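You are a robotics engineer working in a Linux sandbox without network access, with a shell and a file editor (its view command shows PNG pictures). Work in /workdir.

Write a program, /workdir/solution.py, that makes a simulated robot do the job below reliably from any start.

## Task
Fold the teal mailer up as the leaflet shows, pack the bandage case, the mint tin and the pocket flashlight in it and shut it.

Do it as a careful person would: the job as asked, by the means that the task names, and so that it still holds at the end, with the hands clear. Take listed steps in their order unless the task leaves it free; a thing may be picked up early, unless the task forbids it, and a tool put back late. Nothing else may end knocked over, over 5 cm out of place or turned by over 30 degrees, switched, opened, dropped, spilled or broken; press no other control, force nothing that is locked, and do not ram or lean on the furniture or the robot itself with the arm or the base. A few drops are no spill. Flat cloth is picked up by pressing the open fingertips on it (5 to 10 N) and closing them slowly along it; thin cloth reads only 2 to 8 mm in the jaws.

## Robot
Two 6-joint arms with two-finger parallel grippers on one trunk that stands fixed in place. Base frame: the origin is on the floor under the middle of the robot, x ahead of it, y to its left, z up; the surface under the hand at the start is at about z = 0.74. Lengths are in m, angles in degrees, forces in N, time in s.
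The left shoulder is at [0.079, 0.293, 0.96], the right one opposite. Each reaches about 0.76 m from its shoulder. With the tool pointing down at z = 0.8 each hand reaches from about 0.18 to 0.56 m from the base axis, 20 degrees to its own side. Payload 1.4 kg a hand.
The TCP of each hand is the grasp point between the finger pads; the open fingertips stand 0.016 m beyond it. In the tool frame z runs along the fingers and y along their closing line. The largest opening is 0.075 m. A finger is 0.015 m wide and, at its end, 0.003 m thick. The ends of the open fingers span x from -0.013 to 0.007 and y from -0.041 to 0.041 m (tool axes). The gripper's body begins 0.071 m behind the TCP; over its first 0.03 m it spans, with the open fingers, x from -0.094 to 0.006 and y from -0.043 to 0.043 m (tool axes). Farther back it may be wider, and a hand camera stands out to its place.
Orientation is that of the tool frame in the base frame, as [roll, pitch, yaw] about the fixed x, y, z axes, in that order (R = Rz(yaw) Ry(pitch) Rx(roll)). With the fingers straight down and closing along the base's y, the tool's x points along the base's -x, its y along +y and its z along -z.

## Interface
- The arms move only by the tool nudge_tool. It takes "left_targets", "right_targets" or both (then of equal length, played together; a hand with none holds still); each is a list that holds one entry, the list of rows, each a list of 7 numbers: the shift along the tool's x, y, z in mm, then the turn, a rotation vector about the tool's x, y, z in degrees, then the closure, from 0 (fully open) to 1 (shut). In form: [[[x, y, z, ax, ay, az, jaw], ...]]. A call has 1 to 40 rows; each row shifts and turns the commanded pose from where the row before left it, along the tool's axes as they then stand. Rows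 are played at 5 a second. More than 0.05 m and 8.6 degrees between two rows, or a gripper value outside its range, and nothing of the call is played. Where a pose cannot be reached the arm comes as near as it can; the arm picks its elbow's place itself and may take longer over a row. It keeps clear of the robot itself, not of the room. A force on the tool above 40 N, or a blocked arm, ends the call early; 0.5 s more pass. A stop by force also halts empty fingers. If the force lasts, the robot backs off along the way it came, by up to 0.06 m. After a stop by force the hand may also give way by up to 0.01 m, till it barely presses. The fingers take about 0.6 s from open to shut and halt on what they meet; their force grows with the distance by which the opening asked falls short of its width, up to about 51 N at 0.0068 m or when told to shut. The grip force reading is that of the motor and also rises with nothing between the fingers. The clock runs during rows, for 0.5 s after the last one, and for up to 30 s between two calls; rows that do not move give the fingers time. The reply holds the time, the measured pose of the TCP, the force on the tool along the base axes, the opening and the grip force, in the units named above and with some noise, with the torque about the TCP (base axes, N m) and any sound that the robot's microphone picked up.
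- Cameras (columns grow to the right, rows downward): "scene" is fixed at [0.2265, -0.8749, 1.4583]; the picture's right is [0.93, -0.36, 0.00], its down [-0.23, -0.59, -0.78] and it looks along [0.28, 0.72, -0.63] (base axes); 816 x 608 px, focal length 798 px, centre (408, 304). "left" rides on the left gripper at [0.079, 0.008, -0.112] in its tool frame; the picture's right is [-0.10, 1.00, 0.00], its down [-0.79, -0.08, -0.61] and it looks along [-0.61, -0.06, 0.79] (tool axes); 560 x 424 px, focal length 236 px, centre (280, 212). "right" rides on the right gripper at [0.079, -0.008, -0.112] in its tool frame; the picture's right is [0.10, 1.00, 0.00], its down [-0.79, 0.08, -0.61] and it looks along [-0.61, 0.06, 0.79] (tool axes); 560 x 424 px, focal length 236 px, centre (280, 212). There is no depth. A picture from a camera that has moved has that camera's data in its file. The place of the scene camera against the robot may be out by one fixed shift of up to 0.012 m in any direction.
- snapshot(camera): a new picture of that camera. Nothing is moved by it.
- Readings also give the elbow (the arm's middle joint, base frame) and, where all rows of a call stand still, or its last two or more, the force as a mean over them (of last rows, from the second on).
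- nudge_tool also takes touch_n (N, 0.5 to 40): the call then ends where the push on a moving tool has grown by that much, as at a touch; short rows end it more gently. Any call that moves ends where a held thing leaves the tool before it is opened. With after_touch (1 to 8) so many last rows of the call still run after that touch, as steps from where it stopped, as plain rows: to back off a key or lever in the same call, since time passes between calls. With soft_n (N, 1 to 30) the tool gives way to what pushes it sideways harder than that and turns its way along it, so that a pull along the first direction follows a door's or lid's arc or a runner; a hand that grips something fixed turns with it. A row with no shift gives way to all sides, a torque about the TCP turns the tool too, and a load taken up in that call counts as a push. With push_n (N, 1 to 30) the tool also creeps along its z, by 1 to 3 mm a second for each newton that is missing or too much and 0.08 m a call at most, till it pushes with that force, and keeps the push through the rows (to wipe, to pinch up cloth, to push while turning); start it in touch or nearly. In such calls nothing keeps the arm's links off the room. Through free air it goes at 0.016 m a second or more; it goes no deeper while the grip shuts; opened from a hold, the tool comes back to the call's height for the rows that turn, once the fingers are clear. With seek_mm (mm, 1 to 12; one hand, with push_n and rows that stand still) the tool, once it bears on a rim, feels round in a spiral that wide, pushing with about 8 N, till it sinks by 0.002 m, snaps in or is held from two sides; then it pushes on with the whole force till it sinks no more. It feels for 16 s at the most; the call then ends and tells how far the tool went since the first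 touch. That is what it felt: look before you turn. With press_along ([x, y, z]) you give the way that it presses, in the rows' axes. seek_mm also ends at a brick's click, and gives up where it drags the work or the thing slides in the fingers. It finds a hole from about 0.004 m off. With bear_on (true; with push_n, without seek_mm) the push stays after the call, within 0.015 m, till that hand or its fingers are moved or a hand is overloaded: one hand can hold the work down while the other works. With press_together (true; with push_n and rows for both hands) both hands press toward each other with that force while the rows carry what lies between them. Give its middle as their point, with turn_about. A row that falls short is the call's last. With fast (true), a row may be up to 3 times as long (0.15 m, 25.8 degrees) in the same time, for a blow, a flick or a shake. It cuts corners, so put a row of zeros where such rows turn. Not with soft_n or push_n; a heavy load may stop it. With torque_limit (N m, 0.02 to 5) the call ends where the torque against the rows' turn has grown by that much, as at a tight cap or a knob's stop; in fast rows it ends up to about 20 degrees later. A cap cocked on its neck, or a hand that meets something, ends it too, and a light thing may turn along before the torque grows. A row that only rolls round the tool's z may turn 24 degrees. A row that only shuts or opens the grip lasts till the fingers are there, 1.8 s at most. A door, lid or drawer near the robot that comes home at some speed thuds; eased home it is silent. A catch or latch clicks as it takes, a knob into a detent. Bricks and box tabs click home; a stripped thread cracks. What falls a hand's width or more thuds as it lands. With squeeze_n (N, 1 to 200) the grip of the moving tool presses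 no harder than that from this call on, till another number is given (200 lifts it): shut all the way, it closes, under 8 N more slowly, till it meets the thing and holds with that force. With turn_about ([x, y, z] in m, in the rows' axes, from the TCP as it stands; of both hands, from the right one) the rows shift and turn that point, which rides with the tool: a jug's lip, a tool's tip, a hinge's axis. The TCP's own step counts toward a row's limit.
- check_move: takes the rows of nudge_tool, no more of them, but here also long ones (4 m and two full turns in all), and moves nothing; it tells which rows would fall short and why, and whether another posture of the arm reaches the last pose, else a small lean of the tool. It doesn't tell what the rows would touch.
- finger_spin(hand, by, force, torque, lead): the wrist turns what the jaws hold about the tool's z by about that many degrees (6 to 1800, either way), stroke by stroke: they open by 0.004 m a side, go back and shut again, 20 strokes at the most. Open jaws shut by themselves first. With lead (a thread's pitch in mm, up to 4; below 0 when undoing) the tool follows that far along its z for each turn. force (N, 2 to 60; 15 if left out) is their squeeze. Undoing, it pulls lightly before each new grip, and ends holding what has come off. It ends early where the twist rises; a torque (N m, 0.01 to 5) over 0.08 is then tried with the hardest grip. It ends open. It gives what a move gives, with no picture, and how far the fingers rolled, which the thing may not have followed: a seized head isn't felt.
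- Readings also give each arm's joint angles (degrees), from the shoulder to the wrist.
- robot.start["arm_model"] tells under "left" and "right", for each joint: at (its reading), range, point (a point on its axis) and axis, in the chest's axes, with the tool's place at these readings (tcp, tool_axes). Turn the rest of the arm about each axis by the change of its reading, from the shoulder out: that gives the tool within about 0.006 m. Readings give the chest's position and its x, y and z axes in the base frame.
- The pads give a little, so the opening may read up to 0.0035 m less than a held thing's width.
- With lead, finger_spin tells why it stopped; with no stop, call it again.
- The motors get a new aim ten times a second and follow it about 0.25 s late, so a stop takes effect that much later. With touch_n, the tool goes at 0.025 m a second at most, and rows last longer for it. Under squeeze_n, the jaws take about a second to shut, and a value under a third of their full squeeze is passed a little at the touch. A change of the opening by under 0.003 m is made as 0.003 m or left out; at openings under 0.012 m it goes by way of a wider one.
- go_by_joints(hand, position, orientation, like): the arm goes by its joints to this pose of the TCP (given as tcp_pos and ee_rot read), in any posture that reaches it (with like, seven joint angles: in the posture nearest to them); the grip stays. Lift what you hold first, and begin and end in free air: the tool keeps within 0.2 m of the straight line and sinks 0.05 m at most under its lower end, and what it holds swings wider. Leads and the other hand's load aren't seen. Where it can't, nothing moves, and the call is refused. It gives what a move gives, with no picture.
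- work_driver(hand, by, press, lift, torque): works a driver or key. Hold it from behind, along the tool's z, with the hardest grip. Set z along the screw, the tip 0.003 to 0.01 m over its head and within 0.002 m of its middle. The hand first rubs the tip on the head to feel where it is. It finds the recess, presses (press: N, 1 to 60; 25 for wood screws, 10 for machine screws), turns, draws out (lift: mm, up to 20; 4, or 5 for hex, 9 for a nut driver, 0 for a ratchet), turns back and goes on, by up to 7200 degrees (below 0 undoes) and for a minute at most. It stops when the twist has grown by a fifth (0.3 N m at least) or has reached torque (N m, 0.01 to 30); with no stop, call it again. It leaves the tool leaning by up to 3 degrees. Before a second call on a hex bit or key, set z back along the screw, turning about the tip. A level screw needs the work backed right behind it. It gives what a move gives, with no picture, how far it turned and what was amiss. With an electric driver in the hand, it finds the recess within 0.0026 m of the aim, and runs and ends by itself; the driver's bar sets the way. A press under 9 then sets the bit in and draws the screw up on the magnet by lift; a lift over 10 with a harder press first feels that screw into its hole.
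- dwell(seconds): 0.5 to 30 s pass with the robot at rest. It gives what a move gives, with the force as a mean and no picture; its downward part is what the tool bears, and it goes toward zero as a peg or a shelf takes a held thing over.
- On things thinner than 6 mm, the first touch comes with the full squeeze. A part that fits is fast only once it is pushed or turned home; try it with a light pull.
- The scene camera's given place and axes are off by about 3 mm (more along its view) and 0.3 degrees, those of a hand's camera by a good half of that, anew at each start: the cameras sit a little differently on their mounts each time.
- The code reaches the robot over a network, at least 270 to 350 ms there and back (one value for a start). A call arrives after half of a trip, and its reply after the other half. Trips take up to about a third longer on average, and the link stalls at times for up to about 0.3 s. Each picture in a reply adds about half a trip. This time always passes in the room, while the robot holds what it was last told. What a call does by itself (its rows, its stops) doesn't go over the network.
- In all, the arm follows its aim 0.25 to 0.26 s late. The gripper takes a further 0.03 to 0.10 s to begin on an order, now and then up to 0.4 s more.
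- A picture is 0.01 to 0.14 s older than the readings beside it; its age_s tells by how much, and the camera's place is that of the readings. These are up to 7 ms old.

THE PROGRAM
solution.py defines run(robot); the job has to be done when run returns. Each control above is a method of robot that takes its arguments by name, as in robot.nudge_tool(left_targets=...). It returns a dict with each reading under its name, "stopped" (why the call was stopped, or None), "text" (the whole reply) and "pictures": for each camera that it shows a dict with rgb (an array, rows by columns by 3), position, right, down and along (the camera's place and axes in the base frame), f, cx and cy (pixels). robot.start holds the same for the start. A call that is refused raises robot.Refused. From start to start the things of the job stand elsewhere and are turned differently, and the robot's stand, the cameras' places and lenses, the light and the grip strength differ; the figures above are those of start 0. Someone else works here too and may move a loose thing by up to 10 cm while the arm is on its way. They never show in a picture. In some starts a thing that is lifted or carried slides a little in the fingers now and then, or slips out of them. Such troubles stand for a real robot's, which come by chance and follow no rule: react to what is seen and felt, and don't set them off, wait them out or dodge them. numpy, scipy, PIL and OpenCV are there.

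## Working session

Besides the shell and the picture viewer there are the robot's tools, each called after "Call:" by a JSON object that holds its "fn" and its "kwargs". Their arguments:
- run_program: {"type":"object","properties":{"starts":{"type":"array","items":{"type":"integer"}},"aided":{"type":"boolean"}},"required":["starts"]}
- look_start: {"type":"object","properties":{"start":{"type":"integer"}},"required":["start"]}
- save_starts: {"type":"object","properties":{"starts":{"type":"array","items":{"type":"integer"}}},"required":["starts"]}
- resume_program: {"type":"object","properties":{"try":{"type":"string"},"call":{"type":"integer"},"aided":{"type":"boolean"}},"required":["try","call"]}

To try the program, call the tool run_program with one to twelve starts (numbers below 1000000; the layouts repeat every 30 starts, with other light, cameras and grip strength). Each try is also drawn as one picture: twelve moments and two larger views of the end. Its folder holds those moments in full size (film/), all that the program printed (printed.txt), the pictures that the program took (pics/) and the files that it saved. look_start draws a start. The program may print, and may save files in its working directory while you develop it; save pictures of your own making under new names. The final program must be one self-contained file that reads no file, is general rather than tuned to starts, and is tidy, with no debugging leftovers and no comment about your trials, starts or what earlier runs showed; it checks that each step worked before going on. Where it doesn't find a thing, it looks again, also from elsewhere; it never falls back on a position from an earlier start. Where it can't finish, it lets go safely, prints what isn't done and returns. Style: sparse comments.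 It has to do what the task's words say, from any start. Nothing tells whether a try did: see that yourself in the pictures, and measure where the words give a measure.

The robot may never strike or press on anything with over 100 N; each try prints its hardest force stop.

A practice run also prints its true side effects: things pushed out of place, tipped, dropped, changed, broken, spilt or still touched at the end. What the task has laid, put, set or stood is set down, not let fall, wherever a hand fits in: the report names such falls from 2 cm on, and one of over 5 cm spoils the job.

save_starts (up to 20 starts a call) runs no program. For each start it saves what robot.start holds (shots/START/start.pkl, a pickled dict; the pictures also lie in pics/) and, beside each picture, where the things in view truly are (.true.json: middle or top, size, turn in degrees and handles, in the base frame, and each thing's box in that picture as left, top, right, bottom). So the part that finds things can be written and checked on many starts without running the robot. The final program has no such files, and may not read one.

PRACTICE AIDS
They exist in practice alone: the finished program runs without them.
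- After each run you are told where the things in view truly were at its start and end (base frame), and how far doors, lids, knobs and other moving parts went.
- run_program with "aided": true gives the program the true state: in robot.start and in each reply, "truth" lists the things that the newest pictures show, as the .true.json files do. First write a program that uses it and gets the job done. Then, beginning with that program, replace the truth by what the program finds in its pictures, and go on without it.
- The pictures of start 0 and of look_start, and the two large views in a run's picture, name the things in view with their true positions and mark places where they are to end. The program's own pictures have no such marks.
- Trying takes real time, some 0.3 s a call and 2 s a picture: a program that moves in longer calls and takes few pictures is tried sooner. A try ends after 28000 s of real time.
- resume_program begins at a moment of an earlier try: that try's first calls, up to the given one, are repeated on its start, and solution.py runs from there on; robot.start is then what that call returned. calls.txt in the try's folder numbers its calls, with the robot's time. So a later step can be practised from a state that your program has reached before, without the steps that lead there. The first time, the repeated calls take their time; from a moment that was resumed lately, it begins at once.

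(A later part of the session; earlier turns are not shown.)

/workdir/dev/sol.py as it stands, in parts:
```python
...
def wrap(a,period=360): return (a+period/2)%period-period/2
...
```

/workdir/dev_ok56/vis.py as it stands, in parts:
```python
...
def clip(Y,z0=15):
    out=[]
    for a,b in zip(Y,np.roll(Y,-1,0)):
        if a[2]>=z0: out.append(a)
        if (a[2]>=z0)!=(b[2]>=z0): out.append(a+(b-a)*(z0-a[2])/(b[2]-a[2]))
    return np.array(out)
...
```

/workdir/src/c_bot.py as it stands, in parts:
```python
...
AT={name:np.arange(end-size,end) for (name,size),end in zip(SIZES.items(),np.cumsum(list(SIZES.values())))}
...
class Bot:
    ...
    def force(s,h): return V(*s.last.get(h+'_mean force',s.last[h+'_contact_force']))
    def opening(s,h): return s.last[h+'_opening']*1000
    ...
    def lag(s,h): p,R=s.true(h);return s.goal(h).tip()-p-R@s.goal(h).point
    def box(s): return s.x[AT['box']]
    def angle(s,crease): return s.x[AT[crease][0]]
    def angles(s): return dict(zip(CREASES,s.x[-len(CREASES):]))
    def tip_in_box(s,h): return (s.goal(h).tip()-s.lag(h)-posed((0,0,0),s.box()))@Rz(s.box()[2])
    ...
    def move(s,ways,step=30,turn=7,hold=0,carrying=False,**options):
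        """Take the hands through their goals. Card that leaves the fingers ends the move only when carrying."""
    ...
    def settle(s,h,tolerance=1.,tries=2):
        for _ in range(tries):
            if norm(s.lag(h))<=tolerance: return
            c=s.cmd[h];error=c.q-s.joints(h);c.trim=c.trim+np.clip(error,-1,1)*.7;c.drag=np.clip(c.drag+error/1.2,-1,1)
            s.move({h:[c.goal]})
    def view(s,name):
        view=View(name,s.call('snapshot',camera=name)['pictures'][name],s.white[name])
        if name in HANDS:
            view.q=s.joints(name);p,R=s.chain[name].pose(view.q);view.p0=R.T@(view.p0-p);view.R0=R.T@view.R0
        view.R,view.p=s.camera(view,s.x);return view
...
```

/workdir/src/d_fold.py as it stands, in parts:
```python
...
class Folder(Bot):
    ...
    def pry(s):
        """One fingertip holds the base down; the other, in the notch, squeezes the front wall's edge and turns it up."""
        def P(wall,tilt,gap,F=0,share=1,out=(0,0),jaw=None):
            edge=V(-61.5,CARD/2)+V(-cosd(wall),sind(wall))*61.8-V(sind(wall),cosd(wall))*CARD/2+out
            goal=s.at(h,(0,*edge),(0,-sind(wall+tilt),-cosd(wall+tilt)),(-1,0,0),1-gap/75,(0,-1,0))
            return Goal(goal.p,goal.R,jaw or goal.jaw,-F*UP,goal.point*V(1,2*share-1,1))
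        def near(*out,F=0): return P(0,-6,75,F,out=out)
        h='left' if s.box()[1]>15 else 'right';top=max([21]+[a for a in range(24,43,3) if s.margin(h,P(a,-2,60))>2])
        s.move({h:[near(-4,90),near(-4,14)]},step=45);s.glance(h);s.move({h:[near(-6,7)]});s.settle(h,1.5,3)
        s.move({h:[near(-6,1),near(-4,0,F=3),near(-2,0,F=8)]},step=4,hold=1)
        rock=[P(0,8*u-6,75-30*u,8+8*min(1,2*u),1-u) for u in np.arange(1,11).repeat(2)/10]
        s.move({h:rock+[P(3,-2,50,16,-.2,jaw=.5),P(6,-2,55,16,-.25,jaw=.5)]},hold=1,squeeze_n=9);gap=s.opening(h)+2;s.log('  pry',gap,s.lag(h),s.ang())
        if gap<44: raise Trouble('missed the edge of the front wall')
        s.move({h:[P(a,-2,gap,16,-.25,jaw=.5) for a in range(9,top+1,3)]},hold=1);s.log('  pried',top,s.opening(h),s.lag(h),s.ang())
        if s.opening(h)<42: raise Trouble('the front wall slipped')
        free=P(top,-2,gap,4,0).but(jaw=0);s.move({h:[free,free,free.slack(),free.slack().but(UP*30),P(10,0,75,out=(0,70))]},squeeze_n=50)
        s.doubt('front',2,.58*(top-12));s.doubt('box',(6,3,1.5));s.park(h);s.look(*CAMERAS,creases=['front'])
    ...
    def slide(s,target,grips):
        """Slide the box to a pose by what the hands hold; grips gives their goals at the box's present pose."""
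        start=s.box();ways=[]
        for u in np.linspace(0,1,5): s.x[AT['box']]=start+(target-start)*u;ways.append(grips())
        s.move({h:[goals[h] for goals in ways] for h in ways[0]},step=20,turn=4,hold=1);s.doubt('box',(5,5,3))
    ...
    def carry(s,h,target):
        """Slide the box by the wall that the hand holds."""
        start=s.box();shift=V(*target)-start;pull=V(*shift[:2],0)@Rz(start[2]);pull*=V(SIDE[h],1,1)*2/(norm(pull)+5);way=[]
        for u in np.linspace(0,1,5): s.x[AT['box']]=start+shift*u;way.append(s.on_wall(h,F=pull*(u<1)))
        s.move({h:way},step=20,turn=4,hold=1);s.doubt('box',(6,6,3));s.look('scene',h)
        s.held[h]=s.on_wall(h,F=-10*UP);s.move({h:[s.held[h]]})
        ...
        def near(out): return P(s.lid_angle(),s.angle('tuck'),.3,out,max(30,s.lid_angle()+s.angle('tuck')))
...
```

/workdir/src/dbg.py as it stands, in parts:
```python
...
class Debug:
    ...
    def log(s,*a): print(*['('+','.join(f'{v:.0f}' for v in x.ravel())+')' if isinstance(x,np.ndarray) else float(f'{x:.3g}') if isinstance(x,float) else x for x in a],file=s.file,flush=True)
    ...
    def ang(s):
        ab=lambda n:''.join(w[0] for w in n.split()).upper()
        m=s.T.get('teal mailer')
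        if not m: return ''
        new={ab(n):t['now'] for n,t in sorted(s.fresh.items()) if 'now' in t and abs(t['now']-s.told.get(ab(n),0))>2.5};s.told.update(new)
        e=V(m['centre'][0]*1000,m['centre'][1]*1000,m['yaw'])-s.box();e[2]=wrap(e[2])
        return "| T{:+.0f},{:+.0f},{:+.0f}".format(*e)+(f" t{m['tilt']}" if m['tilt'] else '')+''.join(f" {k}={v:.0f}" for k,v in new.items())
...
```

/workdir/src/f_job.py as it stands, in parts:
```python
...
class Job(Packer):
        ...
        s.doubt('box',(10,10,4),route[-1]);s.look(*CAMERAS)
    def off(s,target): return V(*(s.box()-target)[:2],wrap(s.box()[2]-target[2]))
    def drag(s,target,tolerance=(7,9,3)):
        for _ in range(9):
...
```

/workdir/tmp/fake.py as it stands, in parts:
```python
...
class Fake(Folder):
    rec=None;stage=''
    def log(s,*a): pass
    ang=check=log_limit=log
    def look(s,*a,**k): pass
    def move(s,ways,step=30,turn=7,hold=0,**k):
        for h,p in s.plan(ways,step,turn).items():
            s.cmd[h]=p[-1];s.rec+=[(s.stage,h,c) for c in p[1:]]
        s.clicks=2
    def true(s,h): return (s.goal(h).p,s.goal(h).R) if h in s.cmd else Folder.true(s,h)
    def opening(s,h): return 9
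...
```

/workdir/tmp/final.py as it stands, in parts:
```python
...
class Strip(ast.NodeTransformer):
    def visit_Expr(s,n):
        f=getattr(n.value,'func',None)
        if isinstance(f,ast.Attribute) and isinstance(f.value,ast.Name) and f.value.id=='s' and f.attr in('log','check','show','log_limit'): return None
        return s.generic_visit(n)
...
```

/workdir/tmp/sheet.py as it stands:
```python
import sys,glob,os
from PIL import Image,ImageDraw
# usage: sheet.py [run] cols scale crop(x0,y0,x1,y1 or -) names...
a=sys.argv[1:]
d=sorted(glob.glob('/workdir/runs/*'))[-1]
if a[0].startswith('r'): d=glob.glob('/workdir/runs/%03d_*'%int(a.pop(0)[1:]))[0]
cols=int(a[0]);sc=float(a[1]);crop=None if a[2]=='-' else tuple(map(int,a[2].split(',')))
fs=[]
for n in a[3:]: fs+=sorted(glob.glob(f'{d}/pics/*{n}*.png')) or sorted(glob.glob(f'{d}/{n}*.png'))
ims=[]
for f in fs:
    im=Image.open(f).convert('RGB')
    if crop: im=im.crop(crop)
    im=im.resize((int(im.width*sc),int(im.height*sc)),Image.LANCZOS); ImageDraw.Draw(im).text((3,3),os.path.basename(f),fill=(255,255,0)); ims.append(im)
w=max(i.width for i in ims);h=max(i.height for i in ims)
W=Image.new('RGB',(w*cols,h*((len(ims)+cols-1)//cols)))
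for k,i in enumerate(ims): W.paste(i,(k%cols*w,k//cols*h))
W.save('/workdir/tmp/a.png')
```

View /workdir/tmp/a.png

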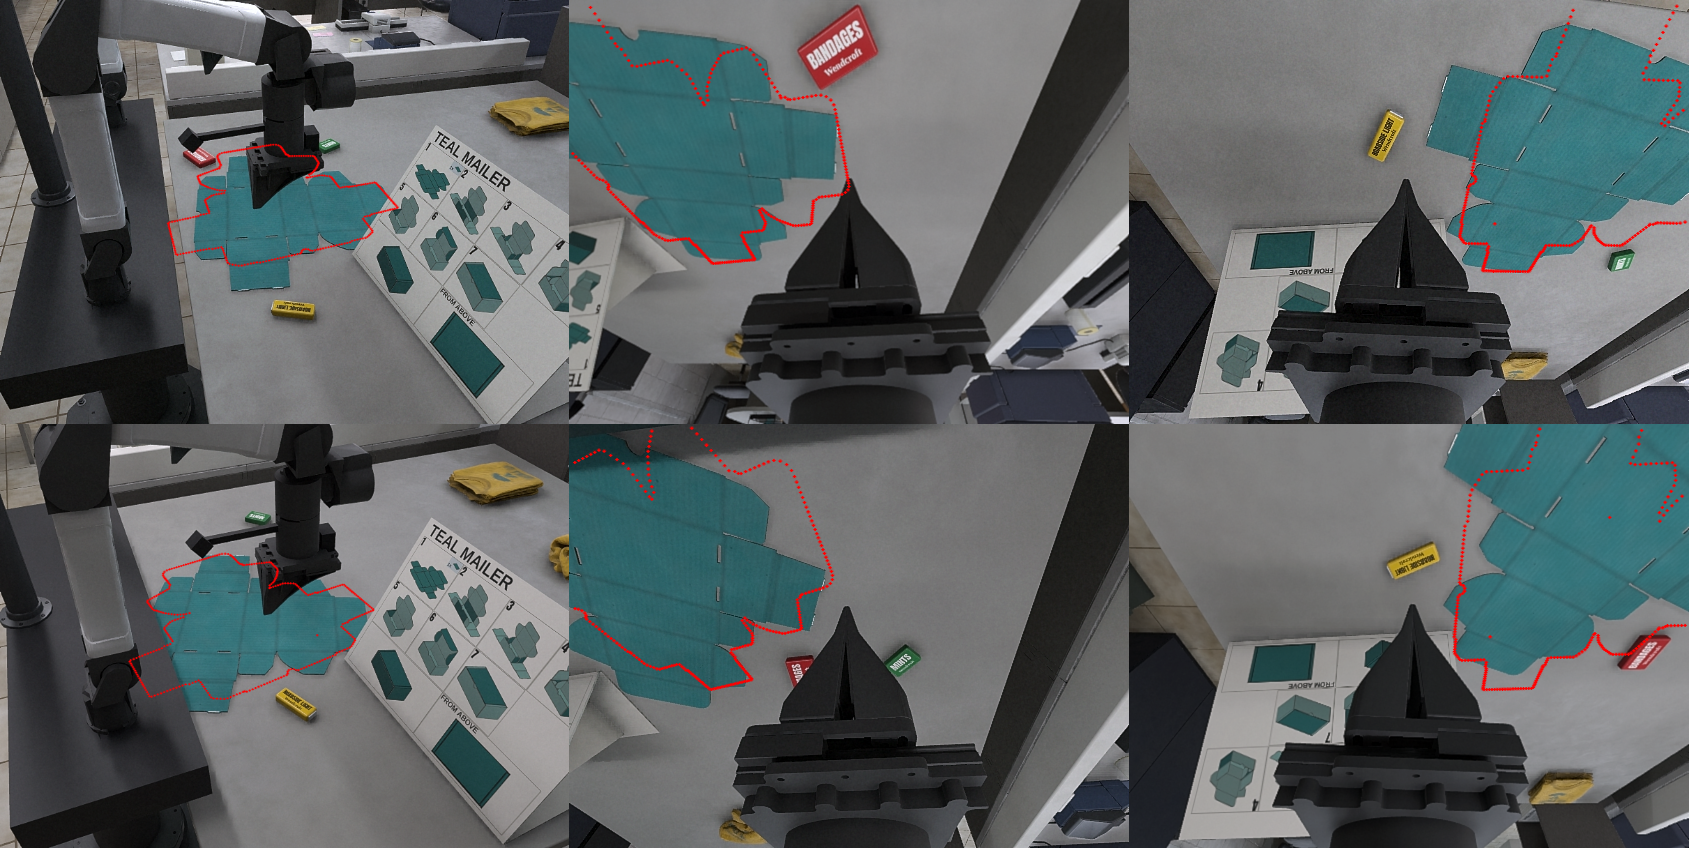

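```bash
cd /workdir && sed -n '/== choose/,$p' runs/087_start33/log.txt | grep -v "^CK\|searched" | cut -c1-150 | tail -32; echo; sed -n '/== fold the front wall/,/== shift/p' runs/087_start32/log.txt | cut -c1-150;  sed -n '/== fold the front wall/,/== shift/p' runs/087_start34/log.txt | cut -c1-150; sed -n '/== fold the front wall/,/== shift/p' runs/087_start49/log.txt | cut -c1-150
```

```text
  sight bandage case (726,199,-44) 0.916 T+10,+2,+1 z0
  pull (35,-90) 170.0
look 36 sight 0.4% (423,-45,-103)  | T+8,+2,+0
  sight bandage case (570,230,-42) 0.887 T+9,+2,-1 z0
look 40 achieve 0.0% (422,-45,-103)  | T+9,+2,+0
== place the blank 40 cpu10
  stroke (1, 0) 50 (422,-45,-103) (433,0,-90)
look 43 stroke 0.0% (422,-45,-103)  | T+9,+2,+0
  slid (3,-4,1) (-4,-2,-0)
look 49 stroke 0.1% (434,-8,-94)  | T+9,+2,-0
  stroke (1, 0) 50 (434,-8,-94) (433,0,-90)
look 52 stroke 0.0% (434,-8,-94)  | T+9,+2,-0
  slid (5,-3,2) (-2,-1,1)
look 58 stroke 0.1% (433,-1,-90)  | T+9,+2,-0
look 62 achieve 0.0% (433,-1,-90)  | T+9,+2,-0
== fold the front wall 62 cpu13
look 65 glance 0.0% (433,-1,-90)  | T+9,+2,-0
  pry 39.4 (-1,-4,3) | T+10,+2,-0
TROUBLE missed the edge of the front wall | T+10,+2,-0
look 79 achieve 0.0% (433,-1,-90)  | T+9,+2,-0
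look 82 glance 0.0% (433,-1,-90)  | T+9,+2,-0
  pry 38.6 (4,14,8) | T+9,+2,-0
TROUBLE missed the edge of the front wall | T+9,+2,-0
look 96 achieve 0.0% (433,-1,-90)  | T+8,+2,-0
STOP 97 row 13 (right hand): the force on the tool passed its limit at 4
TROUBLE stopped in row 13 (right hand): the force on the t | T+8,+2,-0
look 105 achieve 0.0% (433,-1,-90)  | T+8,+2,-0
look 108 glance 0.0% (432,-1,-90)  | T+9,+2,-0
  pry 40.9 (-1,-4,4) | T+9,+2,-0
TROUBLE missed the edge of the front wall | T+9,+2,-0
look 121 achieve 0.0% (432,-1,-90)  | T+9,+2,-0
could not fold the front | T+9,+2,-0

== fold the front wall 145 cpu22
CK 145 fold the front 216s
look 148 glance 0.0% (414,-1,-87)  | T+12,-10,-2
  pry 60.3 (-0,0,1) | T+11,-10,-2 FW=6
  pried 30 58.1 (-0,-1,-0) | T+11,-10,-2 FW=29
LIMIT 154 right (43,67,46,88,71,-54) (351,-5,773)
look 159 pry 0.0% (416,-1,-87) front=8 | T+12,-10,-2 FW=9
CK 159 pried 244s
look 163 glance 0.4% (416,-1,-87)  | T+12,-10,-2
  under (59,75) (-6,-3,-10) | T+12,-10,-2 FW=73
  flat (69,160) | T+12,-10,-2 FW=161 LFE=-78 RFE=-78
look 172 achieve 0.1% (417,-1,-87) front=88 lfe=-38 rfe=-38 | T+11,-10,-2 FW=88 LFE=-39 RFE=-39
== shift the blank 172 cpu23
== fold the front wall 62 cpu10
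CK 62 fold the front 90s
look 65 glance 0.0% (425,69,-78)  | T+1,+7,+1
  pry 59.4 (0,1,1) | T+1,+7,+1 FW=5
  pried 36 57.2 (-1,3,-0) | T+1,+7,+1 FW=35
LIMIT 72 left (34,65,52,89,66,-51) (363,55,773)
look 77 pry 0.0% (427,68,-78) front=12 | T+0,+8,+1 FW=12
CK 77 pried 119s
look 81 glance 0.4% (426,68,-78)  | T+1,+8,+1
  under (54,66) (1,1,-2) | T+1,+8,+1 FW=66
  flat (45,164) | T+1,+8,+1 FW=161 LFE=-76 RFE=-76
look 90 achieve 0.0% (426,68,-78) front=88 lfe=-38 rfe=-38 | T+1,+8,+1 FW=87 LFE=-38 RFE=-38
== shift the blank 90 cpu12
== fold the front wall 93 cpu13
CK 93 fold the front 131s
look 96 glance 0.0% (424,0,267)  | T-10,+3,-0
  pry 60.2 (-0,-0,1) | T-11,+3,+1 FW=5
  pried 27 58.1 (2,-1,1) | T-11,+3,-0 FW=26
LIMIT 103 right (44,68,43,89,70,-44) (362,3,773)
look 108 pry 0.0% (424,0,267) front=5 | T-10,+3,-0 FW=7
CK 108 pried 158s
look 112 glance 0.6% (424,-0,267)  | T-10,+3,-0
  under (57,52) (13,-3,2) | T-9,+3,+1 FW=53
  flat (51,160) | T-9,+3,+1 FW=161 LFE=-78 RFE=-78
look 121 achieve 0.0% (426,0,267) front=88 lfe=-37 rfe=-39 | T-11,+3,+1 FW=87 LFE=-39 RFE=-39
== shift the blank 121 cpu15
```

```bash
cd /workdir && cat >> src/dbg.py <<'E'
    def peek(s,*names):
        if not getattr(s,'peeking',0): return
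        views=[s.view(n) for n in names];ims=[cv2.resize(np.clip(v.image*130,0,255).astype(np.uint8),None,fx=424/v.h,fy=424/v.h) for v in views]
        cv2.imwrite(f'p{s.calls:03d}.png',np.hstack(ims)[...,::-1]);s.log('peek',s.calls,*[x for h in names if h in HANDS for x in(s.tip_in_box(h),s.force(h),s.opening(h))],s.ang())
E
sed -i "s/in('log','check','show','log_limit')/in('log','check','show','log_limit','peek')/" tmp/final.py
sed -i "s/    ang=check=log_limit=log/    ang=check=log_limit=peek=log/" tmp/fake.py
python3 - <<'E'
p='/workdir/src/d_fold.py';t=open(p).read()
t=t.replace("s.settle(h,1.5,3)\n        s.move({h:[near(-6,1),near(-4,0,F=3),near(-2,0,F=8)]},step=4,hold=1)\n","s.settle(h,1.5,3);s.peek(h,'scene')\n        s.move({h:[near(-6,1),near(-4,0,F=3),near(-2,0,F=8)]},step=4,hold=1);s.peek(h,'scene')\n")
t=t.replace("s.log('  pry',gap,s.lag(h),s.ang())","s.log('  pry',gap,s.lag(h),s.ang());s.peek(h,'scene')")
# yaw wrap
t=t.replace("start=s.box();ways=[]\n        for u in np.linspace(0,1,5): s.x[AT['box']]=start+(target-start)*u;","start,shift,ways=s.box(),-s.off(target),[]\n        for u in np.linspace(0,1,5): s.x[AT['box']]=start+shift*u;")
t=t.replace("shift=V(*target)-start;pull","shift=-s.off(target);pull")
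open(p,'w').write(t)
p='/workdir/src/f_job.py';t=open(p).read()
line="    def off(s,target): return V(*(s.box()-target)[:2],wrap(s.box()[2]-target[2]))\n"
t=t.replace(line,'');open(p,'w').write(t)
p='/workdir/src/c_bot.py';t=open(p).read()
t=t.replace("    def angle(s,crease)",line+"    def angle(s,crease)");open(p,'w').write(t)
E
PRE='s.peeking=1;s.fold_at=lambda *a:s.pry()' tmp/rs 087_start33 62 'fold the front wall' 'fold the front wall'
```

```text
(no output)
```

Call:
{"fn": "resume_program", "kwargs": {"try": "087_start33", "call": 62, "aided": true}}

```text
start 33: the program ran to its end; ended at 131 s after 20 calls; force stops 0; side effects: none; picture: runs/088_start33/film.png
truly, at the start (base frame, m): teal mailer middle [0.431, -0.043, 0.741], turned -103.0 degrees; bandage case middle [0.736, 0.201, 0.748], turned 137.0 degrees; teal mailer inside top [0.435, -0.043, 0.743], turned -103.0 degrees; mint tin middle [0.416, 0.267, 0.748], turned 153.0 degrees; pocket flashlight middle [0.615, -0.283, 0.748], turned -153.0 degrees; teal mailer left front ear middle [0.367, 0.104, 0.741], turned to -0.0 degrees (shut 90.0, open 0.0); teal mailer left inner wall middle [0.481, 0.168, 0.741], turned to 0.0 degrees (shut 90.0, open 0.0); teal mailer left wall top middle [0.472, 0.131, 0.741], turned to 0.0 degrees (shut 90.0, open 0.0); teal mailer right front ear middle [0.309, -0.145, 0.741], turned to -0.0 degrees (shut 90.0, open 0.0); teal mailer left outer wall middle [0.463, 0.093, 0.741], turned to 0.0 degrees (shut 90.0, open 0.0); teal mailer right outer wall middle [0.4, -0.178, 0.741], turned to 0.0 degrees (shut 90.0, open 0.0); teal mailer right wall top middle [0.391, -0.216, 0.741], turned to 0.0 degrees (shut 90.0, open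 0.0); teal mailer right inner wall middle [0.382, -0.253, 0.741], turned to 0.0 degrees (shut 90.0, open 0.0); teal mailer front wall middle [0.337, -0.02, 0.741], turned to 0.0 degrees (shut 90.0, open 0.0); teal mailer left back ear middle [0.554, 0.06, 0.741], turned to 0.0 degrees (shut 90.0, open 0.0); teal mailer right back ear middle [0.495, -0.189, 0.741], turned to 0.0 degrees (shut 90.0, open 0.0)
truly, at the end (base frame, m): teal mailer middle [0.442, 0.001, 0.742], turned -90.0 degrees; bandage case middle [0.579, 0.232, 0.748], turned 137.0 degrees; teal mailer inside top [0.446, 0.001, 0.743], turned -90.0 degrees; mint tin middle [0.466, 0.328, 0.748], turned -175.0 degrees; pocket flashlight middle [0.615, -0.283, 0.748], turned -153.0 degrees; teal mailer left front ear middle [0.347, 0.128, 0.746], turned to 0.0 degrees (shut 90.0, open 0.0); teal mailer right front ear middle [0.347, -0.127, 0.746], turned to 0.0 degrees (shut 90.0, open 0.0); teal mailer left inner wall middle [0.442, 0.217, 0.742], turned to 0.0 degrees (shut 90.0, open 0.0); teal mailer right inner wall middle [0.442, -0.216, 0.742], turned to -0.0 degrees (shut 90.0, open 0.0); teal mailer left wall top middle [0.442, 0.178, 0.742], turned to 0.1 degrees (shut 90.0, open 0.0); teal mailer right wall top middle [0.442, -0.177, 0.742], turned to 0.1 degrees (shut 90.0, open 0.0); teal mailer left outer wall middle [0.442, 0.14, 0.742], turned to 0.1 degrees (shut 90.0, open 0.0); teal mailer right outer wall middle [0.442, -0.138, 0.742], turned to 0.0 degrees (shut 90.0, open 0.0); teal mailer left back ear middle [0.538, 0.128, 0.742], turned to 0.0 degrees (shut 90.0, open 0.0); teal mailer right back ear middle [0.538, -0.127, 0.742], turned to 0.0 degrees (shut 90.0, open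 0.0); teal mailer front wall middle [0.346, 0.001, 0.746], turned to 7.0 degrees (shut 90.0, open 0.0)
truly, parts that move: teal mailer left front ear turns from 90 (shut) to 0 (open) degrees: -0 at the start, -0 to -0 on the way, 0 at the end; teal mailer left inner wall turns from 90 (shut) to 0 (open) degrees: 0 at the start, 0 to 0 on the way, 0 at the end; teal mailer left wall top turns from 90 (shut) to 0 (open) degrees: 0 at the start, 0 to 0.1 on the way, 0.1 at the end; teal mailer right front ear turns from 90 (shut) to 0 (open) degrees: -0 at the start, -0 to -0 on the way, 0 at the end; teal mailer left outer wall turns from 90 (shut) to 0 (open) degrees: 0 at the start, 0 to 0.1 on the way, 0.1 at the end; teal mailer right outer wall turns from 90 (shut) to 0 (open) degrees: 0 at the start, 0 to 0 on the way, 0 at the end; teal mailer right wall top turns from 90 (shut) to 0 (open) degrees: 0 at the start, 0 to 0.1 on the way, 0.1 at the end; teal mailer right inner wall turns from 90 (shut) to 0 (open) degrees: 0 at the start, 0 to 0 on the way, -0 at the end
```

```bash
cd /workdir && tmp/lg ''; python3 tmp/sheet.py 3 2.4 180,60,400,260 p0
```

```text
== fold the front wall 62 cpu1
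look 65 glance 0.0% (433,-1,-90)  | T+9,+2,-0
peek 70 (1,-129,6) (-1,-2,0) 74.6 | T+9,+2,-0
peek 73 (1,-128,-0) (-2,-2,8) 74.6 | T+9,+2,-0
  pry 61.0 (0,-0,3) | T+9,+2,-0 FW=5
peek 76 (-0,-55,-1) (-2,-2,14) 59.0 | T+9,+2,-0
  pried 27 58.9 (0,-2,2) | T+9,+2,-0 FW=26
look 82 pry 0.0% (433,-1,-90) front=6 | T+9,+2,-0 FW=7
CK 82 END 130s
| T+9,+2,-0
```

View /workdir/tmp/a.png

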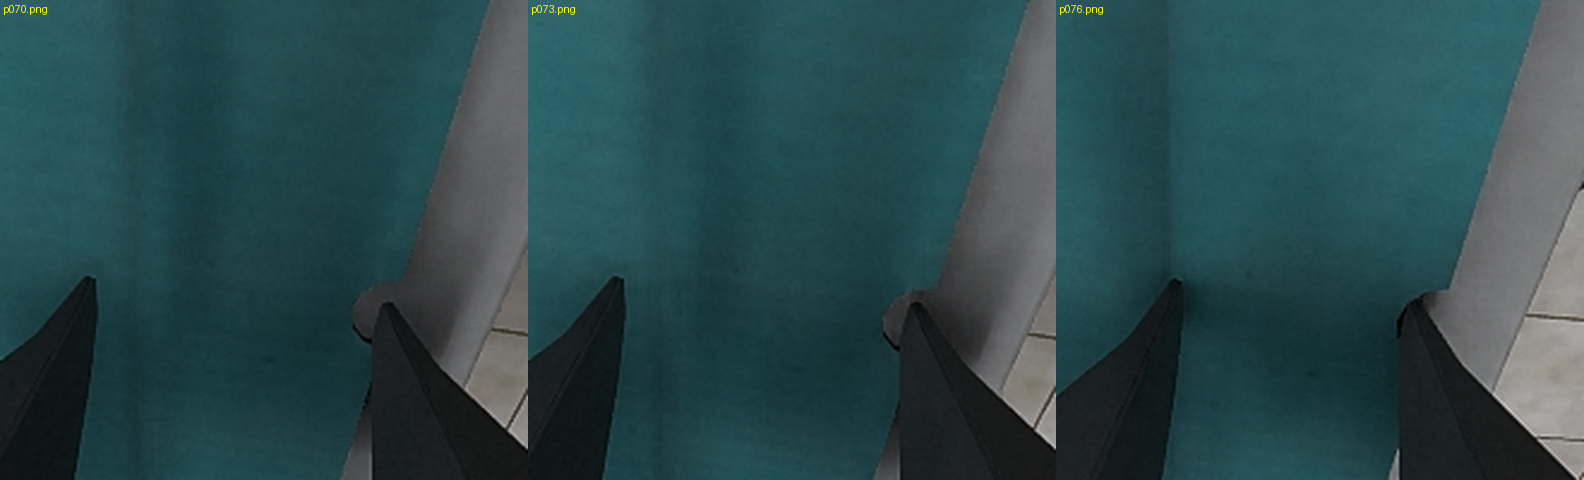

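```bash
cd /workdir && for r in 32 34; do sed -n '/== curl the left/,$p' runs/087_start$r/log.txt | grep -v "searched\|scan" | cut -c1-190; echo; done
```

```text
== curl the left side 339 cpu33
CK 339 fold the left top 571s
look 344 glance 0.5% (368,-8,-92)  | T+11,-8,-1
  push (-9,1) | T+11,-9,-1
  lift (-10,92) | T+11,-9,-1 LIW=76 LWT=13
look 354 achieve 0.1% (368,-8,-92) lo=5 li=40 | T+11,-9,-1 LIW=37 LOW=6 LWT=1
== curl the right side 354 cpu34
CK 354 fold the right top 600s
look 359 glance 0.1% (368,-8,-92)  | T+11,-9,-1
  push (-0,1) | T+11,-9,-1
  lift (-3,79) | T+11,-9,-1 RIW=71 RWT=9
look 370 achieve 0.1% (368,-8,-92) ri=31 | T+11,-9,-1 RIW=34 RWT=-0
== close the sides 370 cpu35
CK 370 close the sides 630s
look 373 glance 0.3% (368,-8,-92)  | T+11,-9,-1
  pinch (-2,0,-0) 2.2 | T+11,-6,-2 LBE=108
  swung (2,1,-2) | T+14,-8,-3 BW=48 LBE=76
look 381 glance 0.0% (371,-8,-93) back=48 lbe=76 | T+11,-8,-2
  pinch (-3,1,1) 2.2 | T+12,-8,-1
  swung (-4,-2,2) | T+11,-6,+1 BW=92 LOW=0 RBE=99
look 390 glance 0.5% (370,-5,-90) back=92 | T+12,-9,-2
  pinch (-1,0,1) 2.2 | T+12,-9,-2
CK 397 raised 676s
look 400 glance 0.1% (404,19,-89) back=83 | T+12,-9,-2 BW=84 LOW=3
  in (-12,-17,-17) 32.9 | T+17,-0,-1 RBE=93 RFE=90 RIW=118 ROW=90 RWT=24
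CK 403 rolled 690s
  seat 0 11.9 (84,-23,89) 34.0 (-5,-2,19) | T+19,-0,+0 BW=90 RIW=112 RWT=39
  seat 16 17.8 (84,-23,86) 35.3 (-4,0,24) | T+19,-0,+0
  seat 0 19.0 (88,-24,84) 28.3 (-5,-1,25) | T+19,-0,+0 RWT=44
  seat 14 21.3 (88,-25,82) 28.1 (-2,2,25) | T+19,-0,+0
  seat 0 23.0 (91,-26,80) 20.5 (-4,-2,28) | T+19,-0,+0 RBE=90 RIW=115 RWT=51
  seat 14 24.4 (91,-26,79) 19.6 (-2,2,27) | T+19,-0,+0 RWT=54
  seat 16 26 (92,-26,79) 19.1 (-3,2,28) | T+19,-0,+0
TROUBLE the tabs did not click | T+19,-0,+0
STOP 414 row 1 (right hand): the held thing left the tool; the commanded 
look 421 achieve 14.4% (404,19,-89) back=91 | T+3,-29,-5 t43 FW=82 LFE=71 RBE=87 RIW=66 ROW=48 RWT=32
CK 421 GAVE UP 723s
could not close the sides | T+3,-29,-5 t43

== curl the left side 180 cpu18
CK 180 fold the left top 317s
look 185 glance 0.0% (381,65,-84)  | T+0,+8,+1
  push (3,0) | T+0,+8,+1
  lift (-3,90) | T+0,+8,+1 LIW=84 LWT=9
look 195 achieve 0.0% (381,64,-84) li=40 | T+0,+9,+1 LIW=41 LWT=-0
== curl the right side 195 cpu19
CK 195 fold the right top 346s
look 200 glance 0.3% (381,65,-84)  | T-0,+8,+1
  push (-5,0) | T-0,+8,+1
  lift (-3,88) | T-0,+8,+1 RIW=78 RWT=11
look 209 achieve 0.0% (381,64,-84) ri=37 | T-0,+8,+1 RIW=38 RWT=-0
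== close the sides 209 cpu20
CK 209 close the sides 374s
look 212 glance 0.1% (381,64,-84)  | T-0,+8,+1
  pinch (1,-1,2) 2.1 | T-0,+6,+1 LBE=97
  swung (4,-0,2) | T-0,+6,+1 BW=49 LBE=76
look 220 glance 0.0% (383,64,-85) back=50 lbe=76 | T-2,+6,+2
  pinch (-0,2,1) 2.1 | T-2,+7,+2 RBE=97
  swung (1,0,0) | T-2,+6,+3 BW=91
look 229 glance 0.0% (381,63,-84) back=91 | T-0,+7,+2
  pinch (-1,-1,1) 2.1 | T+1,+7,+1
CK 236 raised 420s
look 239 glance 0.0% (405,21,-91) back=84 | T+0,+10,+2 BW=85
STOP 241 row 31 (right hand): the held thing left the tool; the commanded
  in (-1,-6,-7) 20.1 | T-2,+12,-0 LBE=79 RBE=90 RFE=90 RIW=130 ROW=90 RWT=33
CK 243 rolled 436s
  seat 0 17.3 (97,-36,83) 8.9 (-1,1,22) | T-1,+12,+2 BW=90 RIW=119 RWT=60
  seat 16 20.5 (95,-37,82) 16.0 (-2,1,22) | T-1,+11,+2 RIW=105 RWT=69
  seat 0 23.7 (97,-38,80) 8.7 (-3,-2,26) | T-1,+12,+2 RIW=110
  seat 14 24.2 (96,-38,80) 13.9 (-1,-0,27) | T-1,+11,+2
  seat 0 24.3 (98,-39,78) 8.9 (-3,-1,26) | T-1,+12,+2 RWT=72
EXTRA 251 heard click, click
  seat 14 26 (97,-39,76) 13.9 (-2,1,25) | T-1,+11,+2 RIW=90 RWT=91
CK 253 right 458s
look 256 glance 0.0% (404,23,-91) back=89 rbe=90 ro=90 rt=90 ri=90 | T-0,+10,+2
  in (20,13,8) 20.1 | T+1,+10,+2 LBE=90 LFE=100 LIW=67 LOW=4
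  seat 0 7.97 (-100,-49,84) 2.3 (-10,2,22) | T+3,+9,+1 BW=87 LFE=91
  seat 16 10.6 (-100,-46,79) 16.1 (-5,1,19) | T+3,+9,+1 FW=91 LBE=87
  seat 0 17.1 (-104,-46,79) 2.9 (-6,3,26) | T+3,+9,+1 LFE=86
  seat 14 18.0 (-100,-46,79) 13.9 (-4,1,25) | T+3,+9,+1
  seat 0 20.4 (-104,-47,76) 2.7 (-5,2,27) | T+3,+9,+1
  seat 14 21.9 (-100,-47,75) 13.7 (-4,0,27) | T+3,+9,+1
  seat 16 23.8 (-100,-48,75) 16.7 (-4,-0,28) | T+3,+9,+1
TROUBLE the tabs did not click | T+3,+9,+1
look 275 achieve 41.8% (406,-113,-125)  | T-113,-7,+39 t55 FW=88 LFE=45 LIW=51 LWT=-3 RWT=87
CK 275 GAVE UP 501s
could not close the sides | T-113,-7,+39 t55
```

```bash
cd /workdir && wc -l src/*.py
```

```text
  101 src/a_geo.py
  121 src/b_vis.py
  176 src/c_bot.py
  253 src/d_fold.py
   49 src/dbg.py
  115 src/e_items.py
  121 src/f_job.py
  936 total
```

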